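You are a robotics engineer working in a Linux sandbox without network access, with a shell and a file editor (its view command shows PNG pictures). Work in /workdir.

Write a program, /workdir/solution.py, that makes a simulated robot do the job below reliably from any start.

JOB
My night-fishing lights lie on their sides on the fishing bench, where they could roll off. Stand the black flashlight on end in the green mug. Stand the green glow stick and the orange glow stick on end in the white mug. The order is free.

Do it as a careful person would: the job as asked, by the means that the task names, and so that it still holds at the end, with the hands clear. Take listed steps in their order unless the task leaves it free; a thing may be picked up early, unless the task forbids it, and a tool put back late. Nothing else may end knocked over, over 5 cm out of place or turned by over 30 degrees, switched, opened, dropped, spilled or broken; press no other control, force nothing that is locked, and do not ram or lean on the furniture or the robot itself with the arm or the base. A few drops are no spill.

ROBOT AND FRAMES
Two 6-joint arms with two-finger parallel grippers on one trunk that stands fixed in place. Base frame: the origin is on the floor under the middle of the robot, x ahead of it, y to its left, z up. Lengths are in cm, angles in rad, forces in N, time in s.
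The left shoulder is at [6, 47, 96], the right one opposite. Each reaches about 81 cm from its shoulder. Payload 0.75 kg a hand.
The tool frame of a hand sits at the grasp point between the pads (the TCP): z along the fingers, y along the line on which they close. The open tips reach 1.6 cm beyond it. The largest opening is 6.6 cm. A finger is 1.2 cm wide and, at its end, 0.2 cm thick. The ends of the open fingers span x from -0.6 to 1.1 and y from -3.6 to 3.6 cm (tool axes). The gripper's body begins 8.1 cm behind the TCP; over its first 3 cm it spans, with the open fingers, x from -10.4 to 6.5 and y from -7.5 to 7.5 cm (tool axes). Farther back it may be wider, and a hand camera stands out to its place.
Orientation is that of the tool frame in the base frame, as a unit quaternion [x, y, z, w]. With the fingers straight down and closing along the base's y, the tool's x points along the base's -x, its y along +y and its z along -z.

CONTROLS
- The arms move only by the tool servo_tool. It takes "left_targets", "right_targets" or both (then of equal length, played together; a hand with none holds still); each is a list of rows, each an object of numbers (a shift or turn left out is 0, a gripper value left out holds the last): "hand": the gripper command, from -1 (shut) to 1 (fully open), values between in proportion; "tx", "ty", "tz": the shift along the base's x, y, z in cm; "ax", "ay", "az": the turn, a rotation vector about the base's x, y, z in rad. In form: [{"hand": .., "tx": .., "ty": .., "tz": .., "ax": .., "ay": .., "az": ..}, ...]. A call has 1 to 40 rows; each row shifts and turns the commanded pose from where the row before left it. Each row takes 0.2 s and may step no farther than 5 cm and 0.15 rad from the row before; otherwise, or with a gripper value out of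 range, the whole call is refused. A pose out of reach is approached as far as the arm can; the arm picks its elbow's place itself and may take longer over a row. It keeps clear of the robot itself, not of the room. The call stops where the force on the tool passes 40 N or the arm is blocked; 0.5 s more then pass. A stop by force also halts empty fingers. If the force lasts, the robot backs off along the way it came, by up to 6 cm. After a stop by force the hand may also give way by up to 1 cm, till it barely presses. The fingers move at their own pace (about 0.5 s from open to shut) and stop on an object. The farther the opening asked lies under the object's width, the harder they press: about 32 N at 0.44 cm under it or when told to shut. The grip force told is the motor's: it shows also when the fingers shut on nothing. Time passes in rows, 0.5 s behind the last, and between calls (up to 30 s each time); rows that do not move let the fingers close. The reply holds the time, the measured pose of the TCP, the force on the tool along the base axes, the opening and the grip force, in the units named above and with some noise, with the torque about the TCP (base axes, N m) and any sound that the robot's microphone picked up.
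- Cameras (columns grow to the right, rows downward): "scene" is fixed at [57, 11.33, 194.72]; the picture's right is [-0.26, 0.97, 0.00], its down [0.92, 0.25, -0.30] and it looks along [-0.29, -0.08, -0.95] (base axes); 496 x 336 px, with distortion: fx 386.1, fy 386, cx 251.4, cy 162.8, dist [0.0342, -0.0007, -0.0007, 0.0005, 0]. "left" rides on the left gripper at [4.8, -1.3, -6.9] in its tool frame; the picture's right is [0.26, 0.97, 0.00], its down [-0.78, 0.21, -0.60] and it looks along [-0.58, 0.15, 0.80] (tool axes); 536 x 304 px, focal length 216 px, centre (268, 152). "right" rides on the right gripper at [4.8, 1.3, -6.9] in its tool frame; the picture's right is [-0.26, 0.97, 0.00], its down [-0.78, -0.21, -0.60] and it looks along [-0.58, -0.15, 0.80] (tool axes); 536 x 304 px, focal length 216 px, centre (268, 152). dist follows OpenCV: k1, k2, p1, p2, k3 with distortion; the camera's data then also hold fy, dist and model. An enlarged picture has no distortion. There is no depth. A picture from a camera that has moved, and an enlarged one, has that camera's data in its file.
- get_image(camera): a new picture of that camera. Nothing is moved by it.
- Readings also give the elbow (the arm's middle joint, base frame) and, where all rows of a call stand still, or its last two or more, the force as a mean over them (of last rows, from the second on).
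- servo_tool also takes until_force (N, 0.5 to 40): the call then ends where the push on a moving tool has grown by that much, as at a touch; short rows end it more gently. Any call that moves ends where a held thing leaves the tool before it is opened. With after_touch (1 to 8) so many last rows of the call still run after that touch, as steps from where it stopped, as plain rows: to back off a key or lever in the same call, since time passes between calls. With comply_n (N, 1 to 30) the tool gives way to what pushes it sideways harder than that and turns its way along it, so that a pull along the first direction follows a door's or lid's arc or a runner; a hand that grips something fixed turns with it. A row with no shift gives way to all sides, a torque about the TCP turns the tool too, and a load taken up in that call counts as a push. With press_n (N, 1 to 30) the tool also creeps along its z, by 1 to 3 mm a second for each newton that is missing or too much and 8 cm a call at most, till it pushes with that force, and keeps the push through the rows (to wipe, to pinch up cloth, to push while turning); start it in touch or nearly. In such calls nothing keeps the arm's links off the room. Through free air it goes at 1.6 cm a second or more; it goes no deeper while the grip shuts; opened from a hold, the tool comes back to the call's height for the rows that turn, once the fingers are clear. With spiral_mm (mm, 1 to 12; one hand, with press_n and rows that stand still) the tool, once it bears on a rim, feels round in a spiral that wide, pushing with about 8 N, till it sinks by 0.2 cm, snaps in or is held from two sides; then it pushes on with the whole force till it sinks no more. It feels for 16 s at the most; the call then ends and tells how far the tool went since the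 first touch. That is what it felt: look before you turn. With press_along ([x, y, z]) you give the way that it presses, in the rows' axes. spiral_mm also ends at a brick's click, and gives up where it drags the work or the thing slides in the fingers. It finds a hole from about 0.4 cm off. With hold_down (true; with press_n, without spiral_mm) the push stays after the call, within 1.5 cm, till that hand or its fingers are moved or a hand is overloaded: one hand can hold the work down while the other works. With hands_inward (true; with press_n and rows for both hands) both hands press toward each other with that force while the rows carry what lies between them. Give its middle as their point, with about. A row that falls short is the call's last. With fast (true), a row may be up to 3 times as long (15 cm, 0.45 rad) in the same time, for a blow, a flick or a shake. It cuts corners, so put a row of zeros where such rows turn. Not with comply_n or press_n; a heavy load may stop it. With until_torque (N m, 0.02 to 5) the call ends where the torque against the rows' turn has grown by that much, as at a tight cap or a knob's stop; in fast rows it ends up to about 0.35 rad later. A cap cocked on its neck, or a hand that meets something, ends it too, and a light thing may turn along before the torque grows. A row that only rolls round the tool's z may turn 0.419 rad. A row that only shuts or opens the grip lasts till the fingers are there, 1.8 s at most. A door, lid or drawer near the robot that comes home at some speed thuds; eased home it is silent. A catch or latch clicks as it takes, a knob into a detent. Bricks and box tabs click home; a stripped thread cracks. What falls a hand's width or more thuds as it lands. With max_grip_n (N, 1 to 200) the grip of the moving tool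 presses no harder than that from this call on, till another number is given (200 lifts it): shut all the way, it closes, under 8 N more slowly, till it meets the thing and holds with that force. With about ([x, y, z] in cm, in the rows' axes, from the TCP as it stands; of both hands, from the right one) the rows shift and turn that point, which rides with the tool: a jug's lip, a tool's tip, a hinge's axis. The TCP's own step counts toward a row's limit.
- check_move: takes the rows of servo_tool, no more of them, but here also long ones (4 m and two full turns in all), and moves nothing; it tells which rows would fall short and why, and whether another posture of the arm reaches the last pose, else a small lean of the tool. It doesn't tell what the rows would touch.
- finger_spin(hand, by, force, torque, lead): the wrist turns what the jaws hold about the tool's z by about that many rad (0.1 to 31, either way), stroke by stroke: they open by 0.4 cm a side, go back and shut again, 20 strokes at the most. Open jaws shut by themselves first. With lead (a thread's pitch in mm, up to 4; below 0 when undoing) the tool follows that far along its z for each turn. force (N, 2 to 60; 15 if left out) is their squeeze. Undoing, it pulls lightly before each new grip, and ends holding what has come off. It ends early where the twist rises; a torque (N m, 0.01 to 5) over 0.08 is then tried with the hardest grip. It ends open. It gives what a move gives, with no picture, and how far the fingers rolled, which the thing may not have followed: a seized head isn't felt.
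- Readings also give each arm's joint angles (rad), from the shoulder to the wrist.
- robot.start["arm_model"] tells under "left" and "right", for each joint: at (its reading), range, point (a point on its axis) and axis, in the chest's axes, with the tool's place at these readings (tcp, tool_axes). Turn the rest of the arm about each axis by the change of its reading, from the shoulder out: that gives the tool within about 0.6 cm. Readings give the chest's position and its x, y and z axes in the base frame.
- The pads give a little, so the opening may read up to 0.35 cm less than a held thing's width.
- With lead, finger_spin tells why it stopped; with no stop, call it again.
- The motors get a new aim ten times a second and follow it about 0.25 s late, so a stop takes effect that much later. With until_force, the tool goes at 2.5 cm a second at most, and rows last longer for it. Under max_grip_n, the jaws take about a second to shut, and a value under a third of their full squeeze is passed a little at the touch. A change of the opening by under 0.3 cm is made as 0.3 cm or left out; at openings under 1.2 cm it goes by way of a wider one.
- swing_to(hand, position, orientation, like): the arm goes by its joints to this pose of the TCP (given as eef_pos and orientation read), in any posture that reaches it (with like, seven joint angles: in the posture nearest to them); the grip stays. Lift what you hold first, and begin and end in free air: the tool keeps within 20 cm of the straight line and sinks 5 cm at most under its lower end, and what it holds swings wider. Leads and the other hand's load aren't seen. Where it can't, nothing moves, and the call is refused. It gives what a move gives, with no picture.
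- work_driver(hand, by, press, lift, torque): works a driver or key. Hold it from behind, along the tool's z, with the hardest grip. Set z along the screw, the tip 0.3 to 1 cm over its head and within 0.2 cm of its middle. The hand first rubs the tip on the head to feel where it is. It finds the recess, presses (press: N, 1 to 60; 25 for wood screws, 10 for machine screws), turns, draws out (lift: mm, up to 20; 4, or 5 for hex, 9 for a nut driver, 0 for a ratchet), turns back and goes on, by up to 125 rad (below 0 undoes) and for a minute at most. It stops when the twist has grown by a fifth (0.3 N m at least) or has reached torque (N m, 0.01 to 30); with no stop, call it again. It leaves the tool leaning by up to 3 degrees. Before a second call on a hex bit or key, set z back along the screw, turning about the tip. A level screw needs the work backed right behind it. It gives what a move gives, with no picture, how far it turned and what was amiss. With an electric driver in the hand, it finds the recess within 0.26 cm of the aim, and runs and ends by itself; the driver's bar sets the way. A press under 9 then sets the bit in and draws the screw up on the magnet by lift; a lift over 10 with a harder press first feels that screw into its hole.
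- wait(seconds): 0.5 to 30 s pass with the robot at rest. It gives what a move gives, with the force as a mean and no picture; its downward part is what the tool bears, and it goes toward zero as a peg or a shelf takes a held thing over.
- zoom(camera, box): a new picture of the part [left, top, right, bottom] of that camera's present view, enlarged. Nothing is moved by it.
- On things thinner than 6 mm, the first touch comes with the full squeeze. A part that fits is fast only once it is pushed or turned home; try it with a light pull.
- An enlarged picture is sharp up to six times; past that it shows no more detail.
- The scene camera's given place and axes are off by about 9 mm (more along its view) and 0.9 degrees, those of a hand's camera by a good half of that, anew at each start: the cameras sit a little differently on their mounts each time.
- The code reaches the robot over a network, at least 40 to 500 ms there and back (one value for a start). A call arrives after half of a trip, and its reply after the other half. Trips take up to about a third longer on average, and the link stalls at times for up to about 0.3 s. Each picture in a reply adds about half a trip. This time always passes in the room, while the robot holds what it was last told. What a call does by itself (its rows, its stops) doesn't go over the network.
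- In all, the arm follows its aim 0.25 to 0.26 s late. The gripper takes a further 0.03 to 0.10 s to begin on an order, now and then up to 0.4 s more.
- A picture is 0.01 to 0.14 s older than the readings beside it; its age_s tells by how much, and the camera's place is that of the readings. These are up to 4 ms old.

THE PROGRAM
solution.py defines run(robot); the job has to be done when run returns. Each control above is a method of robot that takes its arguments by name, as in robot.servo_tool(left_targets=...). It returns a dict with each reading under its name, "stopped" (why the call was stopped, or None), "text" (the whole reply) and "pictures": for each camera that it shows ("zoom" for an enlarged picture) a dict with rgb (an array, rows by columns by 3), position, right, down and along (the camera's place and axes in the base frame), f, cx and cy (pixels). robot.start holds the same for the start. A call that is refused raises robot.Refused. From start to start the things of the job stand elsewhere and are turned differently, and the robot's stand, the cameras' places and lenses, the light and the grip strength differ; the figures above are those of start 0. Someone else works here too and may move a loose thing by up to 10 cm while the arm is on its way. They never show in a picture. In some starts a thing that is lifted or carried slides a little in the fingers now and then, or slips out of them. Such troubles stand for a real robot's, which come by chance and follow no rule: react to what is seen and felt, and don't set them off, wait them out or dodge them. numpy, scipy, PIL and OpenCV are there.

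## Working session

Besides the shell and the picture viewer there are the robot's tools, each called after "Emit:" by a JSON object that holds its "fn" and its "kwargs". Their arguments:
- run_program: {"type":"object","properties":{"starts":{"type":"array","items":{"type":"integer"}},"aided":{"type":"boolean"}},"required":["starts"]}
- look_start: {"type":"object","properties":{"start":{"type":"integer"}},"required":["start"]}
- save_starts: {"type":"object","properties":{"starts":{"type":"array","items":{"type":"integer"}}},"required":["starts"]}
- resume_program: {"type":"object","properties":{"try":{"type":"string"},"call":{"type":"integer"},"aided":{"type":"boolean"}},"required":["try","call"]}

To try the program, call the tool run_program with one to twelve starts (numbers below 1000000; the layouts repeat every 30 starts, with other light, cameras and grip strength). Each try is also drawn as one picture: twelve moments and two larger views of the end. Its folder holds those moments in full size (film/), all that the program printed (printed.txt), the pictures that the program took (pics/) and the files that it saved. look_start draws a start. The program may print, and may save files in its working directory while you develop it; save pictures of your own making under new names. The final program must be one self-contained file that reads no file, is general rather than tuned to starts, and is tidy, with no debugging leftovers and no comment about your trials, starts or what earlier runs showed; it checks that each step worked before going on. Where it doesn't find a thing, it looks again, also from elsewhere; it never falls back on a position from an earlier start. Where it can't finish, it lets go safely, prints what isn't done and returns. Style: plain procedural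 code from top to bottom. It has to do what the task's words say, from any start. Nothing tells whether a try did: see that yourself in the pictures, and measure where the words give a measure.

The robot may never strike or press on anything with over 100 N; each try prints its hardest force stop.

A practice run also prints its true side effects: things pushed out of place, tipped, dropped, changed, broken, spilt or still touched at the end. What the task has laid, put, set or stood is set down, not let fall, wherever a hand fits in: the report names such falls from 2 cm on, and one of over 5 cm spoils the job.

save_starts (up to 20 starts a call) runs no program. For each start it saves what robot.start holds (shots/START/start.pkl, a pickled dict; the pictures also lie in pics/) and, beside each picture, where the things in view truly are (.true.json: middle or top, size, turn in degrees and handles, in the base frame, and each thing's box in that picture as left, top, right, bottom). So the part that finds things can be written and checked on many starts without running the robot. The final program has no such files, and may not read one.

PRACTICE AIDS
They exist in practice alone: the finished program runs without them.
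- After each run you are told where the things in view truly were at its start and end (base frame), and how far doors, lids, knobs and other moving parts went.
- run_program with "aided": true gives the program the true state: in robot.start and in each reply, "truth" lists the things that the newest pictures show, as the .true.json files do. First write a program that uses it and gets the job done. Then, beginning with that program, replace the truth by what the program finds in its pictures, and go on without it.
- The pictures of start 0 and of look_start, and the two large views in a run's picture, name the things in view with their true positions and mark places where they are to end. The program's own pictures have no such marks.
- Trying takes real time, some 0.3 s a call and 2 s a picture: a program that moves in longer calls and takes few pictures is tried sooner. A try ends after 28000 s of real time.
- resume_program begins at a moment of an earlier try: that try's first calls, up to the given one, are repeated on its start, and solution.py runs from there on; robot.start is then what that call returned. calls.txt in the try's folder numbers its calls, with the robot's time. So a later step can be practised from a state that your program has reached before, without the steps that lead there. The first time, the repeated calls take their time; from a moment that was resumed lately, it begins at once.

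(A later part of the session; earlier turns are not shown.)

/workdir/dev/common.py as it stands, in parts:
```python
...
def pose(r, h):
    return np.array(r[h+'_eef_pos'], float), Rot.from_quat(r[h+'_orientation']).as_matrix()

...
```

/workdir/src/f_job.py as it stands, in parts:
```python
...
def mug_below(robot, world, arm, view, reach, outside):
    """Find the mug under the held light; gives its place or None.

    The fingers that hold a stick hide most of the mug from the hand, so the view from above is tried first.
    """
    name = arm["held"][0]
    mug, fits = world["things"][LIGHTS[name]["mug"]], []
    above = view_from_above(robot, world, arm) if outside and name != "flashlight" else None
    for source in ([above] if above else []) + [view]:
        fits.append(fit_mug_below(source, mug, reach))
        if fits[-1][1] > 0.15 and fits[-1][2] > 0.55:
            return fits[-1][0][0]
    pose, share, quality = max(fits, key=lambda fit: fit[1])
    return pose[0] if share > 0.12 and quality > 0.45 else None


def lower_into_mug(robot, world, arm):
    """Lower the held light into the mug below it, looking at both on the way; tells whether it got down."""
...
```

```bash
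cd /workdir && cat src/c_plan.py
```

```text
# ---------------------------------------------------------------- arm model and planning

def spin(axis, angles):
    return turn(np.multiply.outer(angles, np.eye(3)[axis]))


def shoulder(hand):
    return np.array([6.0, -47.0 * SIDE[hand], 96.0])


def arm_pose(hand, joints):
    """Tool position, tool rotation and forearm direction for joint angles (one set or many)."""
    q = np.moveaxis(joints, -1, 0)
    base = spin(2, SIDE[hand] * q[0])
    forearm = base @ spin(1, q[1] + q[2])
    tool = forearm @ spin(2, SIDE[hand] * q[3]) @ spin(1, q[4]) @ spin(2, SIDE[hand] * q[5])
    elbow = shoulder(hand) + UPPER_ARM * (base @ spin(1, q[1] + UPPER_ARM_BEND))[..., 2]
    return elbow + FOREARM * forearm[..., 2] + HAND_LENGTH * tool[..., 2], tool, forearm[..., 2]


def joints_for(hand, poses):
    """Joint angles for tool poses; a pose out of reach gives the stretched arm."""
    position, tool = (np.array([pose[k] for pose in poses]) for k in (0, 1))
    x, y, z = (position - HAND_LENGTH * tool[..., 2] - shoulder(hand)).T
    cosine = (x * x + y * y + z * z - UPPER_ARM ** 2 - FOREARM ** 2) / (2 * UPPER_ARM * FOREARM)
    elbow = np.arccos(np.clip(cosine, -1, 1))
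    pitch = np.arctan2(np.hypot(x, y), z) - np.arctan2(FOREARM * np.sin(elbow), UPPER_ARM + FOREARM * np.cos(elbow))
    yaw = np.arctan2(y, x)
    wrist = (spin(2, yaw) @ spin(1, pitch + elbow)).transpose(0, 2, 1) @ tool
    return np.column_stack([
        SIDE[hand] * yaw, pitch - UPPER_ARM_BEND, elbow + UPPER_ARM_BEND,
        SIDE[hand] * np.arctan2(wrist[:, 1, 2], wrist[:, 0, 2]), np.arccos(np.clip(wrist[:, 2, 2], -1, 1)),
        SIDE[hand] * np.arctan2(wrist[:, 2, 1], -wrist[:, 2, 0])])


def park_pose(hand):
    return np.array([30.0, -47.0 * SIDE[hand], 116.0]), np.diag([-1.0, 1.0, -1.0])


def park_posture(hand):
    return joints_for(hand, [park_pose(hand)])[0]


def headroom(joints):
    """The least distance to a joint's limit over a run of postures; negative if the run breaks.

    The elbow is to stay farther from its stretched end than the other joints from theirs.
    """
    if len(joints) > 1 and abs(np.diff(joints, axis=0)).max() > 1.2:
        return -1.0
    return min(((joints - JOINT_LOW) * [1, 1, 0.45, 1, 1, 1]).min(), (JOINT_HIGH - joints).min())


def hand_balls(hand, opening):
    """Balls (x, y, z, radius) in the tool frame that cover the hand; the first four are the fingertips."""
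    finger = [(0.25, 0.3, 1.1, 0.55), (0.15, 0.6, -0.2, 0.85)]
    for x, y, z, r in (0.6, 1.0, -1.9, 1.1), (1.1, 1.4, -4.2, 1.5), (0.9, 1.5, -6.7, 1.6):
        finger += [(-x, y, z, r), (x, y, z, r)]
    balls = [(x, side * (opening / 2 + y), z, r) for x, y, z, r in finger for side in (-1, 1)]
    balls += [(x, y, -9.5, 1.8) for x in (-1.9, 1.5) for y in np.linspace(-6.1, 6.1, 7)]
    balls += [(5.6, 1.5 * SIDE[hand], -8.4, 1.3), (-5, 0, -11.5, 2.2), (-9, -0.6, -12, 3), (-9, 0.6, -12, 3)]
    return np.array(balls + [(0, 0, z, 3.4) for z in (-13, -16.5, -20)])


def light_balls(name, pose):
    light = LIGHTS[name]
    centres = place(pose, np.outer(np.linspace(-1, 1, 9), UP) * (light["length"] - light["radius"]) / 2)
    return np.column_stack([centres, np.full(9, light["radius"])])


def box_gap(*excess):
    """Signed distance to a box, given how far a point lies beyond each pair of its sides."""
    excess = np.stack(np.broadcast_arrays(*excess))
    return np.linalg.norm(np.maximum(excess, 0), axis=0) + np.minimum(excess.max(0), 0)


def gap_to_things(world, points, skip=()):
    """Distance from points to the nearest thing on the bench; the world's slack is added for loose things."""
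    height, gap = points[..., 2], np.inf
    for name, pose in world["things"].items():
        if name in skip:
            continue
        x, y, z = np.moveaxis(place(inverse(pose), points), -1, 0)
        if name in MUGS:
            gap = np.minimum(gap, box_gap(np.hypot(x, y) - MUG_RADIUS, height - MUG_RIM))
            gap = np.minimum(gap, box_gap(abs(x - 5.5) - 2.2, abs(y) - 0.8, height - MUG_RIM + 0.5))
        else:
            light = LIGHTS[name]
            gap = np.minimum(gap, box_gap(np.hypot(x, y) - light["radius"], abs(z) - light["length"] / 2))
    return np.minimum(gap + world["slack"], gap_to_clutter(world["clutter"], points, world["slack"]))


def gap_to_clutter(clutter, points, slack):
    """Distance from points to the other things, which are known only by the wood that they hide."""
    def on_map(kind, height, of):
        eye = clutter["eye"]
        ground = eye + (of - eye) * (eye[2] - CLUTTER_PLANE) / (eye[2] - height)
        cells = (ground - clutter["origin"])[..., :2] / CLUTTER_CELL
        return map_coordinates(clutter[kind], np.moveaxis(cells, -1, 0), order=1, mode="nearest")

    height = points[..., 2]
    beside = np.minimum(on_map("tall", CLUTTER_PLANE, points), on_map("tall", BENCH + 10, points))
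    behind = 0.8 * on_map("tall", np.minimum(height, BENCH + 40)[..., None], points)
    tall = box_gap(np.maximum(beside, behind) - BERTH + slack, height - BENCH - TALL)
    return np.minimum(tall, box_gap(on_map("low", CLUTTER_PLANE, points) + 2 * slack, height - BENCH - LOW))


def clearance(world, hand, joints, opening, held=None, skip=()):
    """For each posture, the least gap from the arm, and the (name, pose in the tool) it holds, to the room."""
    position, tool, forearm = arm_pose(hand, joints)
    balls = hand_balls(hand, opening)
    near_bench = np.arange(len(balls)) < 4
    if held:
        balls = np.vstack([balls, light_balls(*held)])
        near_bench = np.r_[near_bench, np.ones(9, bool)]
    centres = position[:, None] + balls[:, :3] @ tool.transpose(0, 2, 1)
    arm = (position - HAND_LENGTH * tool[..., 2])[:, None] - np.array([[5], [11], [17], [23]]) * forearm[:, None]
    centres, radii = np.concatenate([centres, arm], 1), np.r_[balls[:, 3], [3.3] * 4]
    over_bench = np.where(np.r_[near_bench, [False] * 4], np.inf, centres[..., 2] - BENCH)
    return (np.minimum(gap_to_things(world, centres, skip), over_bench) - radii).min(1)


def swing_shapes(hand, first, last, held, part):
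    """Runs of postures from one to another: direct and arched ones first, then ones that bulge every way.

    What is held is kept on a straight line where that can be done.
    """
    middle, hump = held[1][0] if held else np.zeros(3), abs(np.sin(np.pi * part)) ** 0.7
    for straight, arch, pace in itertools.product((True, False) if held else (False,), (0, 3, 6, 10, 15), (1, 2, 0.5)):
        share = np.hstack([np.tile(part, 3), np.tile(1 - (1 - part ** max(pace, 1)) ** max(1 / pace, 1), 3)])
        position, tool, _ = arm_pose(hand, first + (last - first) * share)
        line = position + tool @ middle
        line = line[0] + part * (line[-1] - line[0]) if straight else line
        yield joints_for(hand, list(zip(line - tool @ middle + arch * hump * UP, tool)))
    for bulge in sorted(np.random.default_rng(0).normal(0, 0.3, (200, 6)), key=np.linalg.norm):
        yield first + (last - first) * part + bulge * hump


def plan_swing(world, hand, first, last, opening, held=None):
    """A run of postures from one to another that keeps clear of the things and over the bench; or None."""
    skip = held[:1] if held else ()
    part = np.linspace(0, 1, int(abs(last - first).max() / 0.08) + 10)[:, None]
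    ends = clearance(world, hand, np.array([first, last]), opening, held, skip)
    wanted = np.minimum(2.5, np.minimum(ends[0] + 8 * part[:, 0], ends[1] + 8 * (1 - part[:, 0])) - 0.5)
    room = min(0.0, headroom(first[None]), headroom(last[None])) - 0.02
    for joints in swing_shapes(hand, first, last, held, part):
        position = arm_pose(hand, joints)[0]
        nearest, _, lowest = position.min(0) - position[[0, -1]].min(0)
        if (headroom(joints) > room and abs(np.diff(joints, axis=0)).max() < 0.3 and nearest > -5 and lowest > -2.5
                and (clearance(world, hand, joints, opening, held, skip) >= wanted).all()):
            return joints
    return None


def rating(room, gap):
    """How comfortable a move is, from its joint headroom and its gap to the things around."""
    return 8 * min(room, 0.25) + 1.5 * min(gap, 2.0) if room > 0.06 and gap > 0.8 else -np.inf


def plan_grips(world, name, pose, insets, slants):
    """The possible ways to take a lying light, the best first."""
    opening, plans = LIGHTS[name]["opening"] - world["slack"], []
    for hand, end, inset, slant, roll, run_in in itertools.product(SIDE, (0, np.pi), insets, slants, ROLLS, RUN_INS):
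        light = (pose[0], turn(end * UP) @ pose[1])
        grip = grip_pose(name, slant, inset, roll)
        tool = chain(light, grip)
        way_in = joints_for(hand, [station(tool, back) for back in (run_in, run_in / 2 + 3.5, 7, 4.5, 2, 0)])
        if headroom(way_in) <= 0.06:
            continue
        gap = (clearance(world, hand, way_in, opening, skip=[name]) - [1.5, 0.8, 0.4, 0, 0, 0]).min()
        cost = 0.15 * list(slants).index(slant) + 0.3 * insets.index(inset) + 6 * roll ** 2
        cost += 0.4 * world["tried"].count((name, hand, slant)) + 1.2 * RUN_INS.index(run_in)
        for draw_back in (0.0, 0.5, 1.0) if gap > 0.8 else ():
            lift = [raised(backed(tool, part * draw_back / tool[1][2, 2] * -1), part * (1 - draw_back))
                    for part in np.linspace(0, LIFT, 6)]
            way_out = joints_for(hand, lift)
            gap_out = clearance(world, hand, way_out[1:], opening, (name, inverse(grip)), [name]).min()
            score = rating(min(headroom(way_in), headroom(way_out)), min(gap, gap_out + 0.5))
            if score > -np.inf:
                plans.append(dict(name=name, hand=hand, light=light, grip=grip, slant=slant, inset=inset,
                                  opening=opening, start=way_in[0], lift=lift[-1][0] - tool[0], lifted=way_out[-1],
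                                  score=score - cost - 0.8 * draw_back))
    return sorted(plans, key=lambda plan: -plan["score"])


def plan_lifts(world, grip):
    """Variants of a grip that lift the light over free wood and back from the bench's edge, the best first."""
    name, hand, tool = grip["name"], grip["hand"], chain(grip["light"], grip["grip"])
    parts, balls, plans = np.linspace(0.2, 1, 5), light_balls(name, grip["light"])[:, :3], []
    for aside in itertools.product((0, 3, 6, 9), (0, -3, 3, -6, 6), [0]):
        shifts = np.outer(parts, grip["lift"] + aside)
        way = joints_for(hand, [(tool[0] + shift, tool[1]) for shift in shifts])
        gaps = clearance(world, hand, way, grip["opening"], (name, inverse(grip["grip"])), [name])
        if not any(aside) or (headroom(way) > 0.15 and (gaps > 1 + 1.5 * parts).all()):
            below = balls + shifts[:, None] * [1, 1, 0]
            near_edge = np.maximum(world["clutter"]["edge"] + 15 - below[..., 0].mean(1), 0)
            near_things = np.maximum(4 - gap_to_things(world, below, [name]).min(1), 0)
            risk = np.mean(parts * (near_edge + 1.5 * near_things)) + 0.05 * np.linalg.norm(aside)
            plans.append((risk, dict(grip, lift=shifts[-1], lifted=way[-1])))
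    return [plan for _, plan in sorted(plans, key=lambda plan: plan[0])]


def stand_spot(world, name):
    """Where a light's foot goes, from the mug's middle, and the way down along it.

    The sticks share their mug, so each goes to one side of it and leans a little outward.
    """
    mug = LIGHTS[name]["mug"]
    if name == "flashlight":
        return np.zeros(3), -UP
    sides = ring(1.0, 24)
    others = [light_balls(other, world["things"][other])[:, :3] - world["things"][mug][0]
              for other in world["standing"] if LIGHTS[other]["mug"] == mug]
    side = sides[0]
    if others:
        gaps = apart(1.7 * sides[:, None], np.vstack(others))
        side = sides[np.argmax(gaps.min(1) + 0.2 * gaps.mean(1))]
    return 1.5 * side, -unit(UP + 0.06 * side)


def plan_stands(world, hand, held, posture, margin=0.04):
    """The postures from which a held light can be lowered into its mug, the best first."""
    name, in_hand = held
    mug, width, plans = LIGHTS[name]["mug"], 2 * LIGHTS[name]["radius"] + 1, []
    offset, down = stand_spot(world, name)
    foot = world["things"][mug][0] + offset - UP * (MUG_RIM - MUG_FLOOR)
    for heading, hover in itertools.product(np.arange(-2.6, 2.61, 0.13), (12.0, 17.0)):
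        tool = chain(upright(foot, down, name, heading), inverse(in_hand))
        way_in = joints_for(hand, [raised(tool, height) for height in (hover, 8, 4, 0)] + [backed(tool, 5)])
        if headroom(way_in) - margin > 0.06:
            gap = clearance(world, hand, way_in, width, skip=[name, mug]).min() + 0.3
            score = rating(headroom(way_in) - margin, gap) - 0.05 * hover - 0.25 * abs(way_in[0] - posture).max()
            if score > -np.inf and clearance(world, hand, way_in[:1], width, held, [name])[0] > 1.8:
                plans.append((score, way_in[0]))
    return [joints for _, joints in sorted(plans, key=lambda plan: -plan[0])]


def plan_direct(world, name):
    """The best way to take a lying light from where it is straight to its mug, or None."""
    light, failed = LIGHTS[name], []
    for grip in plan_grips(world, name, world["things"][name], light["insets"], light["slants"]):
        hand, held = grip["hand"], (name, inverse(grip["grip"]))
        kind = hand, grip["slant"], grip["light"][1][0, 2] > 0
        if failed.count(kind) >= 2:
            continue
        stands = plan_stands(world, hand, held, grip["lifted"])[:3]
        if stands and plan_swing(world, hand, park_posture(hand), grip["start"], grip["opening"]) is not None:
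            for plan, goal in itertools.product(plan_lifts(world, grip)[:2] + [grip], stands):
                if plan_swing(world, hand, plan["lifted"], goal, 2 * light["radius"], held) is not None:
                    return dict(plan, direct=True)
        failed.append(kind)
    return None


def plan_lays(world, hand, held, origin):
    """Tool poses, one after another, that lay a held light on a free spot from which it can go to its mug."""
    name, (position, rotation) = held
    light, edge = LIGHTS[name], world["clutter"]["edge"]
    across = unit(np.cross([0, 1, 0], rotation[:, 2]))
    squared = np.column_stack([across, np.cross(rotation[:, 2], across), rotation[:, 2]])
    grips = ((taker, grip_pose(name, slant, light["insets"][0])) for slant in light["slants"] for taker in SIDE)
    grips = list(itertools.islice(((taker, grip) for taker, grip in grips
                                   if plan_stands(world, taker, (name, inverse(grip)), park_posture(taker))), 3))

    def is_free(hand, tool):
        way = [station(tool, RUN_INS[0]), backed(tool, 6), tool, raised(tool, 6), raised(tool, LIFT)]
        way = joints_for(hand, way)
        return headroom(way) > 0.15 and clearance(world, hand, way, light["opening"], skip=[name]).min() > 1.3

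    spots = [lying([x, y, BENCH + light["rest"]], heading) for x in np.arange(edge + 4, 60, 2.5)
             for y in np.arange(-42, 42, 3) for heading in np.arange(-2.4, 2.41, 0.4)]
    axes = np.array([light_balls(name, spot)[:, :3] for spot in spots])
    free = np.minimum(gap_to_things(world, axes, [name]) - light["radius"], axes[..., 0] - edge).min(1)
    order = np.argsort(0.04 * np.linalg.norm(axes[:, 4] - origin, axis=1) - np.minimum(free, 5))
    for roll, index in itertools.product((0.0, -0.35, 0.35), order[free[order] > 2] if grips else ()):
        tool = chain(spots[index], inverse((position, squared @ turn(roll * UP))))
        ends = spots[index], (spots[index][0], turn(np.pi * UP) @ spots[index][1])
        if is_free(hand, tool) and any(is_free(taker, chain(end, grip)) for taker, grip in grips for end in ends):
            yield tool


def plan_relay(world, name):
    """A way to take a light that can't go straight to its mug, so as to lay it somewhere better; or None."""
    pose, failed = world["things"][name], []
    insets = tuple(LIGHTS[name]["length"] * share for share in (0.5, 0.35, 0.2, 0.11))
    for grip in plan_grips(world, name, pose, insets, np.radians([90, 75, 105, 60, 120, 48])):
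        hand, held = grip["hand"], (name, inverse(grip["grip"]))
        if (hand, grip["slant"]) in failed:
            continue
        if (plan_swing(world, hand, park_posture(hand), grip["start"], grip["opening"]) is not None
                and next(plan_lays(dict(world, slack=0.0), hand, held, pose[0]), None) is not None):
            return dict(plan_lifts(world, grip)[0], direct=False)
        failed.append((hand, grip["slant"]))
    return None


def plan_next(world):
    """The plan for the light that is easiest to take now, or None; at a pinch it may brush loose things."""
    names = [name for name, light in LIGHTS.items()
             if name in world["things"] and light["mug"] in world["things"] and name not in world["standing"]]
    for slack, planner in itertools.product((0.0, 0.7, 1.4), (plan_direct, plan_relay)):
        plans = [plan for plan in (planner(dict(world, slack=slack), name) for name in names) if plan]
        if plans:
            return max(plans, key=lambda plan: plan["score"])
    return None
```

```bash
cd /workdir && python - <<'EOF'
p='src/f_job.py'; s=open(p).read()
old="    return pose[0] if share > 0.12 and quality > 0.45 else None\n\n\ndef lower_into_mug"
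new="    return pose[0] if share > 0.12 and (quality > 0.45 or share * quality > 0.1) else None\n\n\ndef lower_into_mug"
assert s.count(old)==1
open(p,'w').write(s.replace(old,new))
EOF
sh dev/build.sh; wc -l solution.py; grep -n "truth\|pickle\|open(" solution.py; awk 'length>120' solution.py | wc -l; cp solution.py dev/sol_022.py
```

```text
1489 solution.py
0
```

Emit:
{"fn": "run_program", "kwargs": {"starts": [200,201,202,203,204,205,206,207,208,209,210,211], "aided": false}}

```text
start 200: the program ran to its end; ended at 212 s after 155 calls; force stops 0; side effects: none; picture: runs/022_start200/film.png
truly, at the start (base frame, cm): flashlight middle [37.9, -22.6, 90.0], turned 90.0 degrees; mug middle [47.7, -8.2, 92.7], turned -72.0 degrees; glow stick middle [37.2, -9.0, 88.7], turned 91.0 degrees; mug middle [48.1, 7.3, 92.7], turned -130.0 degrees; glow stick middle [45.9, 23.5, 88.7], turned 136.0 degrees; ice maker start button middle [62.1, -16.0, 94.0], slid to -0.0 (shut 0.0, open 0.4); morel mushroom middle [47.3, -36.8, 89.3], turned 164.0 degrees; aerator switch middle [49.4, 42.5, 98.5], turned to -0.0 degrees (shut 0.0, open 50.0)
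truly, at the end (base frame, cm): flashlight middle [47.0, -7.5, 93.7], turned 114.0 degrees; mug middle [47.7, -8.2, 92.7], turned -72.0 degrees; glow stick middle [51.2, 8.0, 95.7], turned 67.0 degrees; mug middle [48.1, 7.3, 92.7], turned -130.0 degrees; glow stick middle [47.5, 9.2, 95.7], turned -162.0 degrees; aerator switch middle [49.4, 42.5, 98.5], turned to -0.0 degrees (shut 0.0, open 50.0); minnow pail middle [63.1, 42.0, 96.0], turned -90.0 degrees; morel mushroom middle [47.2, -41.9, 89.3], turned 172.0 degrees; morel mushroom middle [47.3, -36.8, 89.3], turned 164.0 degrees; dehydrator door middle [57.0, -70.4, 103.2], turned to 0.0 degrees (shut 0.0, open 120.0); morel mushroom middle [58.3, -41.9, 89.3], turned 172.0 degrees; morel mushroom middle [58.3, -37.2, 89.3], turned -163.0 degrees; morel mushroom middle [58.3, -32.1, 89.3], turned -176.0 degrees
truly, parts that move: ice maker start button slides from 0 (shut) to 4 (open) mm: -0 at the start, -0 to -0 on the way, -0 at the end; aerator switch turns from 0 (shut) to 50 (open) degrees: -0 at the start, -0 to -0 on the way, -0 at the end; dehydrator door turns from 0 (shut) to 120 (open) degrees: 0 at the start, 0 to 0 on the way, 0 at the end; ice maker lid turns from 0 (shut) to 100 (open) degrees: -0 at the start, -0 to -0 on the way, -0 at the end; camp cabinet top drawer slides from 0 (shut) to 392 (open) mm: 0 at the start, 0 to 0 on the way, 0 at the end; camp cabinet third drawer slides from 0 (shut) to 392 (open) mm: 0 at the start, 0 to 0 on the way, 0 at the end
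The flashlight stands in the green mug.
The green stick stands in the white mug.
The orange stick stands in the white mug.

start 201: the program ran to its end; ended at 294 s after 191 calls; force stops 0; side effects: none; picture: runs/022_start201/film.png
truly, at the start (base frame, cm): flashlight middle [38.2, -20.4, 90.0], turned 53.0 degrees; mug middle [50.5, -19.6, 92.7], turned 92.0 degrees; glow stick middle [42.0, -11.0, 88.7], turned 180.0 degrees; mug middle [39.6, 6.7, 92.7], turned -121.0 degrees; glow stick middle [42.1, 21.9, 88.7], turned -158.0 degrees; ice maker start button middle [62.1, -21.0, 94.0], slid to -0.0 (shut 0.0, open 0.4)
truly, at the end (base frame, cm): flashlight middle [50.5, -21.4, 93.7], turned -67.0 degrees; mug middle [50.5, -19.6, 92.7], turned 93.0 degrees; glow stick middle [41.7, 8.1, 95.7], turned -83.0 degrees; mug middle [39.6, 6.7, 92.7], turned -121.0 degrees; glow stick middle [38.0, 8.8, 95.7], turned 96.0 degrees; morel mushroom middle [47.2, -46.9, 89.3], turned 172.0 degrees; morel mushroom middle [47.3, -41.8, 89.3], turned 164.0 degrees; minnow pail middle [63.1, 37.0, 96.0], turned -90.0 degrees; morel mushroom middle [58.2, -46.9, 89.3], turned 172.0 degrees; morel mushroom middle [58.3, -42.2, 89.3], turned -163.0 degrees; morel mushroom middle [58.2, -37.1, 89.3], turned -176.0 degrees; dehydrator door middle [57.0, -75.4, 103.2], turned to 0.0 degrees (shut 0.0, open 120.0)
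truly, parts that move: ice maker start button slides from 0 (shut) to 4 (open) mm: -0 at the start, -0 to -0 on the way, -0 at the end; dehydrator door turns from 0 (shut) to 120 (open) degrees: 0 at the start, 0 to 0 on the way, 0 at the end; ice maker lid turns from 0 (shut) to 100 (open) degrees: -0 at the start, -0 to -0 on the way, -0 at the end; camp cabinet top drawer slides from 0 (shut) to 392 (open) mm: 0 at the start, 0 to 0 on the way, 0 at the end; camp cabinet third drawer slides from 0 (shut) to 392 (open) mm: 0 at the start, 0 to 0 on the way, 0 at the end; scale hook slides from 0 (shut) to 35 (open) mm: -0 at the start, -0 to -0 on the way, -0 at the end; aerator switch turns from 0 (shut) to 50 (open) degrees: -0 at the start, -0 to -0 on the way, -0 at the end
The orange stick is not where it was.
The orange stick is not in the fingers.
The flashlight stands in the green mug.
The green stick stands in the white mug.
The orange stick stands in the white mug.

start 202: the program ran to its end; ended at 268 s after 184 calls; force stops 0; side effects: none; picture: runs/022_start202/film.png
truly, at the start (base frame, cm): flashlight middle [44.1, -31.7, 90.0], turned -109.0 degrees; mug middle [56.4, -24.0, 92.7], turned 16.0 degrees; glow stick middle [56.3, -10.7, 88.7], turned 175.0 degrees; mug middle [48.5, 3.1, 92.7], turned 6.0 degrees; glow stick middle [49.1, 17.6, 88.7], turned 35.0 degrees; morel mushroom middle [52.3, -41.8, 89.3], turned 164.0 degrees; aerator switch middle [54.4, 37.5, 98.5], turned to -0.0 degrees (shut 0.0, open 50.0); ice maker start button middle [67.1, -21.0, 94.0], slid to -0.0 (shut 0.0, open 0.4)
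truly, at the end (base frame, cm): flashlight middle [54.5, -24.4, 93.7], turned 31.0 degrees; mug middle [56.4, -23.9, 92.7], turned 14.0 degrees; glow stick middle [48.5, 2.8, 95.7], turned 20.0 degrees; mug middle [48.5, 3.1, 92.7], turned 7.0 degrees; glow stick middle [44.2, 2.2, 95.7], turned 26.0 degrees; aerator switch middle [54.4, 37.5, 98.5], turned to -0.0 degrees (shut 0.0, open 50.0); morel mushroom middle [52.2, -46.9, 89.3], turned 172.0 degrees; morel mushroom middle [52.3, -41.8, 89.3], turned 164.0 degrees; minnow pail middle [68.1, 37.0, 96.0], turned -90.0 degrees; morel mushroom middle [63.2, -46.9, 89.3], turned 172.0 degrees; morel mushroom middle [63.3, -42.2, 89.3], turned -163.0 degrees
truly, parts that move: aerator switch turns from 0 (shut) to 50 (open) degrees: -0 at the start, -0 to -0 on the way, -0 at the end; ice maker start button slides from 0 (shut) to 4 (open) mm: -0 at the start, -0 to -0 on the way, -0 at the end; dehydrator door turns from 0 (shut) to 120 (open) degrees: 0 at the start, 0 to 0 on the way, 0 at the end; ice maker lid turns from 0 (shut) to 100 (open) degrees: -0 at the start, -0 to -0 on the way, -0 at the end; camp cabinet top drawer slides from 0 (shut) to 392 (open) mm: 0 at the start, 0 to 0 on the way, 0 at the end; camp cabinet third drawer slides from 0 (shut) to 392 (open) mm: 0 at the start, 0 to 0 on the way, 0 at the end
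The orange stick is not in the fingers.
The flashlight stands in the green mug.
The green stick stands in the white mug.
The orange stick stands in the white mug.

start 203: the program ran to its end; ended at 222 s after 164 calls; force stops 0; side effects: none; picture: runs/022_start203/film.png
truly, at the start (base frame, cm): flashlight middle [35.8, -33.2, 90.0], turned 79.0 degrees; mug middle [48.2, -25.2, 92.7], turned 24.0 degrees; glow stick middle [35.4, -14.3, 88.7], turned 169.0 degrees; mug middle [38.4, 8.3, 92.7], turned 179.0 degrees; glow stick middle [40.9, 17.4, 88.7], turned -2.0 degrees; aerator switch middle [44.4, 32.5, 98.5], turned to -0.0 degrees (shut 0.0, open 50.0); minnow pail middle [58.1, 32.0, 96.0], turned -90.0 degrees; ice maker start button middle [57.1, -26.0, 94.0], slid to -0.0 (shut 0.0, open 0.4); ice maker lid middle [67.7, -19.8, 109.4], turned to -0.0 degrees (shut 0.0, open 100.0); morel mushroom middle [42.3, -46.8, 89.3], turned 164.0 degrees; morel mushroom middle [53.2, -42.1, 89.3], turned -176.0 degrees; ice maker middle [68.0, -19.8, 98.2], turned -90.0 degrees; morel mushroom middle [42.2, -51.9, 89.3], turned 172.0 degrees
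truly, at the end (base frame, cm): flashlight middle [46.6, -25.9, 93.7], turned -140.0 degrees; mug middle [48.2, -25.2, 92.7], turned 23.0 degrees; glow stick middle [41.6, 8.7, 95.7], turned -166.0 degrees; mug middle [38.4, 8.3, 92.7], turned 179.0 degrees; glow stick middle [38.1, 7.7, 95.7], turned -35.0 degrees; aerator switch middle [44.4, 32.5, 98.5], turned to -0.0 degrees (shut 0.0, open 50.0); morel mushroom middle [42.3, -46.8, 89.3], turned 164.0 degrees; morel mushroom middle [42.2, -51.9, 89.3], turned 172.0 degrees; minnow pail middle [58.1, 32.0, 96.0], turned -90.0 degrees; morel mushroom middle [53.3, -47.2, 89.3], turned -163.0 degrees; morel mushroom middle [53.2, -51.9, 89.3], turned 172.0 degrees; morel mushroom middle [53.2, -42.1, 89.3], turned -176.0 degrees; dehydrator door middle [52.0, -80.4, 103.2], turned to 0.0 degrees (shut 0.0, open 120.0); ice maker start button middle [57.1, -26.0, 94.0], slid to -0.0 (shut 0.0, open 0.4)
truly, parts that move: aerator switch turns from 0 (shut) to 50 (open) degrees: -0 at the start, -0 to -0 on the way, -0 at the end; ice maker start button slides from 0 (shut) to 4 (open) mm: -0 at the start, -0 to -0 on the way, -0 at the end; ice maker lid turns from 0 (shut) to 100 (open) degrees: -0 at the start, -0 to -0 on the way, -0 at the end; dehydrator door turns from 0 (shut) to 120 (open) degrees: 0 at the start, 0 to 0 on the way, 0 at the end; camp cabinet top drawer slides from 0 (shut) to 392 (open) mm: 0 at the start, 0 to 0 on the way, 0 at the end; camp cabinet third drawer slides from 0 (shut) to 392 (open) mm: 0 at the start, 0 to 0 on the way, 0 at the end
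The flashlight stands in the green mug.
The green stick stands in the white mug.
The orange stick stands in the white mug.

start 204: the program ran to its end; ended at 295 s after 176 calls; force stops 0; side effects: none; picture: runs/022_start204/film.png
truly, at the start (base frame, cm): flashlight middle [37.3, -31.4, 90.0], turned 93.0 degrees; mug middle [49.2, -18.0, 92.7], turned 180.0 degrees; glow stick middle [43.3, -5.3, 88.7], turned -63.0 degrees; mug middle [47.7, 10.6, 92.7], turned -178.0 degrees; glow stick middle [46.0, 24.1, 88.7], turned -137.0 degrees; morel mushroom middle [47.3, -36.8, 89.3], turned 164.0 degrees; morel mushroom middle [47.2, -41.9, 89.3], turned 172.0 degrees; ice maker start button middle [62.1, -16.0, 94.0], slid to -0.0 (shut 0.0, open 0.4); morel mushroom middle [58.2, -32.1, 89.3], turned -176.0 degrees; morel mushroom middle [58.3, -37.2, 89.3], turned -163.0 degrees; aerator switch middle [49.4, 42.5, 98.5], turned to -0.0 degrees (shut 0.0, open 50.0); ice maker lid middle [72.7, -9.8, 109.4], turned to -0.0 degrees (shut 0.0, open 100.0)
truly, at the end (base frame, cm): flashlight middle [50.8, -18.0, 93.7], turned 17.0 degrees; mug middle [49.2, -18.0, 92.7], turned -179.0 degrees; glow stick middle [50.8, 10.8, 95.7], turned 22.0 degrees; mug middle [47.7, 10.6, 92.7], turned -178.0 degrees; glow stick middle [48.2, 10.1, 95.7], turned -53.0 degrees; minnow pail middle [63.1, 42.0, 96.0], turned -90.0 degrees; morel mushroom middle [47.2, -41.9, 89.3], turned 172.0 degrees; morel mushroom middle [47.3, -36.8, 89.3], turned 164.0 degrees; dehydrator door middle [57.0, -70.4, 103.2], turned to 0.0 degrees (shut 0.0, open 120.0); morel mushroom middle [58.2, -41.9, 89.3], turned 172.0 degrees; morel mushroom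 middle [58.3, -37.2, 89.3], turned -163.0 degrees; morel mushroom middle [58.2, -32.1, 89.3], turned -176.0 degrees
truly, parts that move: ice maker start button slides from 0 (shut) to 4 (open) mm: -0 at the start, -0 to -0 on the way, -0 at the end; aerator switch turns from 0 (shut) to 50 (open) degrees: -0 at the start, -0 to -0 on the way, -0 at the end; ice maker lid turns from 0 (shut) to 100 (open) degrees: -0 at the start, -0 to -0 on the way, -0 at the end; dehydrator door turns from 0 (shut) to 120 (open) degrees: 0 at the start, 0 to 0 on the way, 0 at the end; camp cabinet third drawer slides from 0 (shut) to 392 (open) mm: 0 at the start, 0 to 0 on the way, 0 at the end; scale hook slides from 0 (shut) to 35 (open) mm: -0 at the start, -0 to -0 on the way, -0 at the end
The flashlight is not where it was.
The flashlight stands in the green mug.
The green stick stands in the white mug.
The orange stick stands in the white mug.

start 205: the program ran to its end; ended at 305 s after 206 calls; force stops 0; side effects: none; picture: runs/022_start205/film.png
truly, at the start (base frame, cm): flashlight middle [45.7, -33.1, 90.0], turned 1.0 degrees; mug middle [51.0, -23.5, 92.7], turned -161.0 degrees; glow stick middle [47.6, -9.9, 88.7], turned 138.0 degrees; mug middle [44.7, 8.4, 92.7], turned 124.0 degrees; glow stick middle [44.8, 22.8, 88.7], turned -12.0 degrees; aerator switch middle [49.4, 37.5, 98.5], turned to -0.0 degrees (shut 0.0, open 50.0); minnow pail middle [63.1, 37.0, 96.0], turned -90.0 degrees; morel mushroom middle [47.3, -41.8, 89.3], turned 164.0 degrees; ice maker start button middle [62.1, -21.0, 94.0], slid to -0.0 (shut 0.0, open 0.4); morel mushroom middle [47.2, -46.9, 89.3], turned 172.0 degrees; morel mushroom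 middle [58.3, -37.1, 89.3], turned -176.0 degrees; ice maker lid middle [72.7, -14.8, 109.4], turned to -0.0 degrees (shut 0.0, open 100.0)
truly, at the end (base frame, cm): flashlight middle [52.7, -22.6, 93.7], turned 26.0 degrees; mug middle [51.0, -23.5, 92.7], turned -161.0 degrees; glow stick middle [44.2, 7.4, 95.7], turned 141.0 degrees; mug middle [44.7, 8.4, 92.7], turned 124.0 degrees; glow stick middle [47.1, 7.2, 95.7], turned -43.0 degrees; aerator switch middle [49.4, 37.5, 98.5], turned to -0.0 degrees (shut 0.0, open 50.0); morel mushroom middle [47.2, -46.9, 89.3], turned 172.0 degrees; morel mushroom middle [47.3, -41.8, 89.3], turned 164.0 degrees; minnow pail middle [63.1, 37.0, 96.0], turned -90.0 degrees; morel mushroom middle [58.3, -46.9, 89.3], turned 172.0 degrees; morel mushroom middle [58.3, -42.2, 89.3], turned -163.0 degrees; morel mushroom middle [58.3, -37.1, 89.3], turned -176.0 degrees; dehydrator door middle [57.0, -75.4, 103.2], turned to 0.0 degrees (shut 0.0, open 120.0)
truly, parts that move: aerator switch turns from 0 (shut) to 50 (open) degrees: -0 at the start, -0 to -0 on the way, -0 at the end; ice maker start button slides from 0 (shut) to 4 (open) mm: -0 at the start, -0 to -0 on the way, -0 at the end; ice maker lid turns from 0 (shut) to 100 (open) degrees: -0 at the start, -0 to -0 on the way, -0 at the end; dehydrator door turns from 0 (shut) to 120 (open) degrees: 0 at the start, 0 to 0 on the way, 0 at the end; scale hook slides from 0 (shut) to 35 (open) mm: -0 at the start, -0 to -0 on the way, -0 at the end; camp cabinet third drawer slides from 0 (shut) to 392 (open) mm: 0 at the start, 0 to 0 on the way, 0 at the end
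The flashlight is not in the fingers.
The flashlight is not in the fingers.
The flashlight stands in the green mug.
The green stick stands in the white mug.
The orange stick stands in the white mug.

start 206: the program ran to its end; ended at 327 s after 199 calls; force stops 0; side effects: none; picture: runs/022_start206/film.png
truly, at the start (base frame, cm): flashlight middle [49.1, -36.9, 90.0], turned -79.0 degrees; mug middle [49.9, -25.2, 92.7], turned -175.0 degrees; glow stick middle [37.5, -14.1, 88.7], turned 83.0 degrees; mug middle [44.3, 6.5, 92.7], turned 1.0 degrees; glow stick middle [43.9, 18.8, 88.7], turned 86.0 degrees; aerator switch middle [49.4, 32.5, 98.5], turned to -0.0 degrees (shut 0.0, open 50.0); minnow pail middle [63.1, 32.0, 96.0], turned -90.0 degrees; morel mushroom middle [47.3, -46.8, 89.3], turned 164.0 degrees; ice maker start button middle [62.1, -26.0, 94.0], slid to -0.0 (shut 0.0, open 0.4)
truly, at the end (base frame, cm): flashlight middle [51.6, -25.4, 93.7], turned -151.0 degrees; mug middle [49.9, -25.2, 92.7], turned -175.0 degrees; glow stick middle [43.6, 6.3, 95.7], turned -165.0 degrees; mug middle [44.0, 6.6, 92.7], turned 1.0 degrees; glow stick middle [39.7, 6.8, 95.7], turned -69.0 degrees; aerator switch middle [49.4, 32.5, 98.5], turned to -0.0 degrees (shut 0.0, open 50.0); morel mushroom middle [47.3, -46.8, 89.3], turned 164.0 degrees; morel mushroom middle [47.2, -51.9, 89.3], turned 172.0 degrees; morel mushroom middle [58.3, -47.2, 89.3], turned -163.0 degrees; morel mushroom middle [58.3, -42.1, 89.3], turned -176.0 degrees; morel mushroom middle [58.3, -51.9, 89.3], turned 172.0 degrees; minnow pail middle [63.1, 32.0, 96.0], turned -90.0 degrees; ice maker start button middle [62.1, -26.0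, 94.0], slid to -0.0 (shut 0.0, open 0.4)
truly, parts that move: aerator switch turns from 0 (shut) to 50 (open) degrees: -0 at the start, -0 to -0 on the way, -0 at the end; ice maker start button slides from 0 (shut) to 4 (open) mm: -0 at the start, -0 to -0 on the way, -0 at the end; dehydrator door turns from 0 (shut) to 120 (open) degrees: 0 at the start, 0 to 0 on the way, 0 at the end; ice maker lid turns from 0 (shut) to 100 (open) degrees: -0 at the start, -0 to -0 on the way, -0 at the end; camp cabinet third drawer slides from 0 (shut) to 392 (open) mm: 0 at the start, 0 to 0 on the way, 0 at the end; scale hook slides from 0 (shut) to 35 (open) mm: -0 at the start, -0 to -0 on the way, -0 at the end
The flashlight is not where it was.
The flashlight is not in the fingers.
The flashlight stands in the green mug.
The green stick stands in the white mug.
The orange stick stands in the white mug.

start 207: the program ran to its end; ended at 205 s after 154 calls; force stops 0; side effects: none; picture: runs/022_start207/film.png
truly, at the start (base frame, cm): flashlight middle [38.2, -16.9, 90.0], turned -109.0 degrees; mug middle [49.2, -23.0, 92.7], turned 180.0 degrees; glow stick middle [49.1, -10.6, 88.7], turned -41.0 degrees; mug middle [43.2, 2.8, 92.7], turned -145.0 degrees; glow stick middle [41.3, 16.5, 88.7], turned 170.0 degrees; aerator switch middle [49.4, 37.5, 98.5], turned to -0.0 degrees (shut 0.0, open 50.0); minnow pail middle [63.1, 37.0, 96.0], turned -90.0 degrees; morel mushroom middle [47.3, -41.8, 89.3], turned 164.0 degrees; ice maker start button middle [62.1, -21.0, 94.0], slid to -0.0 (shut 0.0, open 0.4); morel mushroom middle [47.2, -46.9, 89.3], turned 172.0 degrees; morel mushroom middle [58.2, -37.1, 89.3], turned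 -176.0 degrees; ice maker lid middle [72.7, -14.8, 109.4], turned to -0.0 degrees (shut 0.0, open 100.0)
truly, at the end (base frame, cm): flashlight middle [51.2, -23.3, 93.7], turned -156.0 degrees; mug middle [49.2, -23.0, 92.7], turned 180.0 degrees; glow stick middle [43.2, 4.4, 95.7], turned 167.0 degrees; mug middle [43.2, 2.8, 92.7], turned -145.0 degrees; glow stick middle [47.0, 4.8, 95.7], turned -130.0 degrees; aerator switch middle [49.4, 37.5, 98.5], turned to -0.0 degrees (shut 0.0, open 50.0); morel mushroom middle [47.2, -46.9, 89.3], turned 172.0 degrees; morel mushroom middle [47.3, -41.8, 89.3], turned 164.0 degrees; minnow pail middle [63.1, 37.0, 96.0], turned -90.0 degrees; morel mushroom middle [58.2, -46.9, 89.3], turned 172.0 degrees; morel mushroom middle [58.3, -42.2, 89.3], turned -163.0 degrees; morel mushroom middle [58.2, -37.1, 89.3], turned -176.0 degrees; dehydrator door middle [57.0, -75.4, 103.2], turned to 0.0 degrees (shut 0.0, open 120.0)
truly, parts that move: aerator switch turns from 0 (shut) to 50 (open) degrees: -0 at the start, -0 to -0 on the way, -0 at the end; ice maker start button slides from 0 (shut) to 4 (open) mm: -0 at the start, -0 to -0 on the way, -0 at the end; ice maker lid turns from 0 (shut) to 100 (open) degrees: -0 at the start, -0 to -0 on the way, -0 at the end; dehydrator door turns from 0 (shut) to 120 (open) degrees: 0 at the start, 0 to 0 on the way, 0 at the end; camp cabinet top drawer slides from 0 (shut) to 392 (open) mm: 0 at the start, 0 to 0 on the way, 0 at the end; scale hook slides from 0 (shut) to 35 (open) mm: -0 at the start, -0 to -0 on the way, -0 at the end; camp cabinet third drawer slides from 0 (shut) to 392 (open) mm: 0 at the start, 0 to 0 on the way, 0 at the end
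The flashlight stands in the green mug.
The green stick stands in the white mug.
The orange stick stands in the white mug.

start 208: the program ran to its end; ended at 217 s after 154 calls; force stops 0; side effects: none; picture: runs/022_start208/film.png
truly, at the start (base frame, cm): flashlight middle [39.4, -36.1, 90.0], turned -89.0 degrees; mug middle [52.4, -21.6, 92.7], turned -100.0 degrees; glow stick middle [43.7, -21.9, 88.7], turned 82.0 degrees; mug middle [50.9, 5.8, 92.7], turned 42.0 degrees; glow stick middle [53.6, 18.1, 88.7], turned -27.0 degrees; aerator switch middle [49.4, 37.5, 98.5], turned to -0.0 degrees (shut 0.0, open 50.0); morel mushroom middle [47.3, -41.8, 89.3], turned 164.0 degrees; morel mushroom middle [47.2, -46.9, 89.3], turned 172.0 degrees; minnow pail middle [63.1, 37.0, 96.0], turned -90.0 degrees; ice maker start button middle [62.1, -21.0, 94.0], slid to -0.0 (shut 0.0, open 0.4); morel mushroom middle [58.2, -37.1, 89.3], turned -176.0 degrees; morel mushroom middle [58.3, -42.2, 89.3], turned -163.0 degrees; morel mushroom middle [58.2, -46.9, 89.3], turned 172.0 degrees; ice maker lid middle [72.7, -14.8, 109.4], turned to -0.0 degrees (shut 0.0, open 100.0)
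truly, at the end (base frame, cm): flashlight middle [52.7, -20.3, 93.7], turned 92.0 degrees; mug middle [52.6, -21.7, 92.7], turned -100.0 degrees; glow stick middle [48.7, 4.5, 95.7], turned -124.0 degrees; mug middle [50.9, 5.8, 92.7], turned 42.0 degrees; glow stick middle [51.2, 5.2, 95.7], turned -165.0 degrees; aerator switch middle [49.4, 37.5, 98.5], turned to -0.0 degrees (shut 0.0, open 50.0); morel mushroom middle [47.2, -46.9, 89.3], turned 172.0 degrees; morel mushroom middle [47.3, -41.8, 89.3], turned 164.0 degrees; minnow pail middle [63.1, 37.0, 96.0], turned -90.0 degrees; morel mushroom middle [58.2, -46.9, 89.3], turned 172.0 degrees; morel mushroom middle [58.3, -42.2, 89.3], turned -163.0 degrees; morel mushroom middle [58.2, -37.1, 89.3], turned -176.0 degrees; dehydrator door middle [57.0, -75.4, 103.2], turned to 0.0 degrees (shut 0.0, open 120.0)
truly, parts that move: aerator switch turns from 0 (shut) to 50 (open) degrees: -0 at the start, -0 to -0 on the way, -0 at the end; ice maker start button slides from 0 (shut) to 4 (open) mm: -0 at the start, -0 to -0 on the way, -0 at the end; ice maker lid turns from 0 (shut) to 100 (open) degrees: -0 at the start, -0 to -0 on the way, -0 at the end; dehydrator door turns from 0 (shut) to 120 (open) degrees: 0 at the start, 0 to 0 on the way, 0 at the end; scale hook slides from 0 (shut) to 35 (open) mm: -0 at the start, -0 to -0 on the way, -0 at the end
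The flashlight stands in the green mug.
The green stick stands in the white mug.
The orange stick stands in the white mug.

start 209: the program ran to its end; ended at 274 s after 175 calls; force stops 0; side effects: none; picture: runs/022_start209/film.png
truly, at the start (base frame, cm): flashlight middle [44.5, -38.2, 90.0], turned -150.0 degrees; mug middle [54.1, -25.2, 92.7], turned 67.0 degrees; glow stick middle [56.0, -10.9, 88.7], turned 13.0 degrees; mug middle [46.3, 2.3, 92.7], turned -78.0 degrees; glow stick middle [48.9, 16.3, 88.7], turned 126.0 degrees; aerator switch middle [54.4, 32.5, 98.5], turned to -0.0 degrees (shut 0.0, open 50.0); minnow pail middle [68.1, 32.0, 96.0], turned -90.0 degrees; ice maker start button middle [67.1, -26.0, 94.0], slid to -0.0 (shut 0.0, open 0.4); morel mushroom middle [52.3, -46.8, 89.3], turned 164.0 degrees
truly, at the end (base frame, cm): flashlight middle [53.1, -26.7, 93.7], turned 92.0 degrees; mug middle [54.1, -25.2, 92.7], turned 67.0 degrees; glow stick middle [47.4, 3.7, 95.7], turned 115.0 degrees; mug middle [46.3, 2.3, 92.7], turned -78.0 degrees; glow stick middle [44.4, 4.7, 95.7], turned 18.0 degrees; aerator switch middle [54.4, 32.5, 98.5], turned to -0.0 degrees (shut 0.0, open 50.0); morel mushroom middle [52.3, -46.8, 89.3], turned 164.0 degrees; morel mushroom middle [52.2, -51.9, 89.3], turned 172.0 degrees; morel mushroom middle [63.3, -47.2, 89.3], turned -163.0 degrees; morel mushroom middle [63.3, -51.9, 89.3], turned 172.0 degrees; morel mushroom middle [63.3, -42.1, 89.3], turned -176.0 degrees; minnow pail middle [68.1, 32.0, 96.0], turned -90.0 degrees
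truly, parts that move: aerator switch turns from 0 (shut) to 50 (open) degrees: -0 at the start, -0 to -0 on the way, -0 at the end; ice maker start button slides from 0 (shut) to 4 (open) mm: -0 at the start, -0 to -0 on the way, -0 at the end; ice maker lid turns from 0 (shut) to 100 (open) degrees: -0 at the start, -0 to -0 on the way, -0 at the end; camp cabinet top drawer slides from 0 (shut) to 392 (open) mm: 0 at the start, 0 to 0 on the way, 0 at the end; scale hook slides from 0 (shut) to 35 (open) mm: -0 at the start, -0 to -0 on the way, -0 at the end; dehydrator door turns from 0 (shut) to 120 (open) degrees: 0 at the start, 0 to 0 on the way, 0 at the end; camp cabinet third drawer slides from 0 (shut) to 392 (open) mm: 0 at the start, 0 to 0 on the way, 0 at the end
The orange stick is not where it was.
The flashlight stands in the green mug.
The green stick stands in the white mug.
The orange stick stands in the white mug.

start 210: the program ran to its end; ended at 223 s after 158 calls; force stops 0; side effects: none; picture: runs/022_start210/film.png
truly, at the start (base frame, cm): flashlight middle [39.4, -29.0, 90.0], turned 99.0 degrees; mug middle [51.1, -28.0, 92.7], turned -100.0 degrees; glow stick middle [46.9, -14.5, 88.7], turned -133.0 degrees; mug middle [46.5, 4.5, 92.7], turned 171.0 degrees; glow stick middle [40.2, 16.4, 88.7], turned 165.0 degrees; aerator switch middle [49.4, 32.5, 98.5], turned to -0.0 degrees (shut 0.0, open 50.0); minnow pail middle [63.1, 32.0, 96.0], turned -90.0 degrees; ice maker start button middle [62.1, -26.0, 94.0], slid to -0.0 (shut 0.0, open 0.4); morel mushroom middle [47.3, -46.8, 89.3], turned 164.0 degrees; ice maker lid middle [72.7, -19.8, 109.4], turned to -0.0 degrees (shut 0.0, open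 100.0); morel mushroom middle [47.2, -51.9, 89.3], turned 172.0 degrees; morel mushroom middle [58.2, -42.1, 89.3], turned -176.0 degrees
truly, at the end (base frame, cm): flashlight middle [51.7, -26.4, 93.7], turned -78.0 degrees; mug middle [51.2, -28.0, 92.7], turned -99.0 degrees; glow stick middle [47.2, 4.5, 95.7], turned -167.0 degrees; mug middle [46.5, 4.5, 92.7], turned 171.0 degrees; glow stick middle [50.7, 4.3, 95.7], turned -5.0 degrees; aerator switch middle [49.4, 32.5, 98.5], turned to -0.0 degrees (shut 0.0, open 50.0); morel mushroom middle [47.3, -46.8, 89.3], turned 164.0 degrees; morel mushroom middle [47.2, -51.9, 89.3], turned 172.0 degrees; minnow pail middle [63.1, 32.0, 96.0], turned -90.0 degrees; morel mushroom middle [58.3, -47.2, 89.3], turned -163.0 degrees; morel mushroom middle [58.2, -51.9, 89.3], turned 172.0 degrees; morel mushroom middle [58.2, -42.1, 89.3], turned -176.0 degrees
truly, parts that move: aerator switch turns from 0 (shut) to 50 (open) degrees: -0 at the start, -0 to -0 on the way, -0 at the end; ice maker start button slides from 0 (shut) to 4 (open) mm: -0 at the start, -0 to -0 on the way, -0 at the end; ice maker lid turns from 0 (shut) to 100 (open) degrees: -0 at the start, -0 to -0 on the way, -0 at the end; dehydrator door turns from 0 (shut) to 120 (open) degrees: 0 at the start, 0 to 0 on the way, 0 at the end; camp cabinet top drawer slides from 0 (shut) to 392 (open) mm: 0 at the start, 0 to 0 on the way, 0 at the end; scale hook slides from 0 (shut) to 35 (open) mm: -0 at the start, -0 to -0 on the way, -0 at the end; camp cabinet third drawer slides from 0 (shut) to 392 (open) mm: 0 at the start, 0 to 0 on the way, 0 at the end
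The flashlight stands in the green mug.
The green stick stands in the white mug.
The orange stick stands in the white mug.

start 211: the program ran to its end; ended at 342 s after 206 calls; force stops 0; side effects: none; picture: runs/022_start211/film.png
truly, at the start (base frame, cm): flashlight middle [35.5, -33.2, 90.0], turned 13.0 degrees; mug middle [41.0, -22.4, 92.7], turned -11.0 degrees; glow stick middle [43.3, -10.7, 88.7], turned 24.0 degrees; mug middle [42.1, 8.9, 92.7], turned -163.0 degrees; glow stick middle [40.6, 24.9, 88.7], turned 121.0 degrees; aerator switch middle [44.4, 37.5, 98.5], turned to -0.0 degrees (shut 0.0, open 50.0); minnow pail middle [58.1, 37.0, 96.0], turned -90.0 degrees; ice maker start button middle [57.1, -21.0, 94.0], slid to -0.0 (shut 0.0, open 0.4); morel mushroom middle [42.3, -41.8, 89.3], turned 164.0 degrees; ice maker lid middle [67.7, -14.8, 109.4], turned to -0.0 degrees (shut 0.0, open 100.0); morel mushroom middle [53.2, -37.1, 89.3], turned -176.0 degrees; morel mushroom middle [42.2, -46.9, 89.3], turned 172.0 degrees; morel mushroom middle [53.3, -42.2, 89.3], turned -163.0 degrees; ice maker middle [68.0, -14.8, 98.2], turned -90.0 degrees
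truly, at the end (base frame, cm): flashlight middle [39.2, -23.4, 93.7], turned 151.0 degrees; mug middle [40.9, -22.4, 92.7], turned -11.0 degrees; glow stick middle [42.9, 10.7, 95.1], turned -11.0 degrees; mug middle [42.0, 8.9, 92.7], turned -161.0 degrees; glow stick middle [44.7, 8.9, 95.0], turned -7.0 degrees; aerator switch middle [44.4, 37.5, 98.5], turned to -0.0 degrees (shut 0.0, open 50.0); morel mushroom middle [42.2, -46.9, 89.3], turned 172.0 degrees; morel mushroom middle [42.3, -41.8, 89.3], turned 164.0 degrees; minnow pail middle [58.1, 37.0, 96.0], turned -90.0 degrees; morel mushroom middle [53.2, -46.9, 89.3], turned 172.0 degrees; morel mushroom middle [53.3, -42.2, 89.3], turned -163.0 degrees; morel mushroom middle [53.2, -37.1, 89.3], turned -176.0 degrees; dehydrator door middle [52.0, -75.4, 103.2], turned to 0.0 degrees (shut 0.0, open 120.0); ice maker start button middle [57.1, -21.0, 94.0], slid to -0.0 (shut 0.0, open 0.4)
truly, parts that move: aerator switch turns from 0 (shut) to 50 (open) degrees: -0 at the start, -0 to -0 on the way, -0 at the end; ice maker start button slides from 0 (shut) to 4 (open) mm: -0 at the start, -0 to -0 on the way, -0 at the end; ice maker lid turns from 0 (shut) to 100 (open) degrees: -0 at the start, -0 to -0 on the way, -0 at the end; dehydrator door turns from 0 (shut) to 120 (open) degrees: 0 at the start, 0 to 0 on the way, 0 at the end; camp cabinet top drawer slides from 0 (shut) to 392 (open) mm: 0 at the start, 0 to 0 on the way, 0 at the end; scale hook slides from 0 (shut) to 35 (open) mm: -0 at the start, -0 to -0 on the way, -0 at the end
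The orange stick is not in the fingers.
The flashlight stands in the green mug.
The green stick stands in the white mug.
The orange stick stands in the white mug.
```

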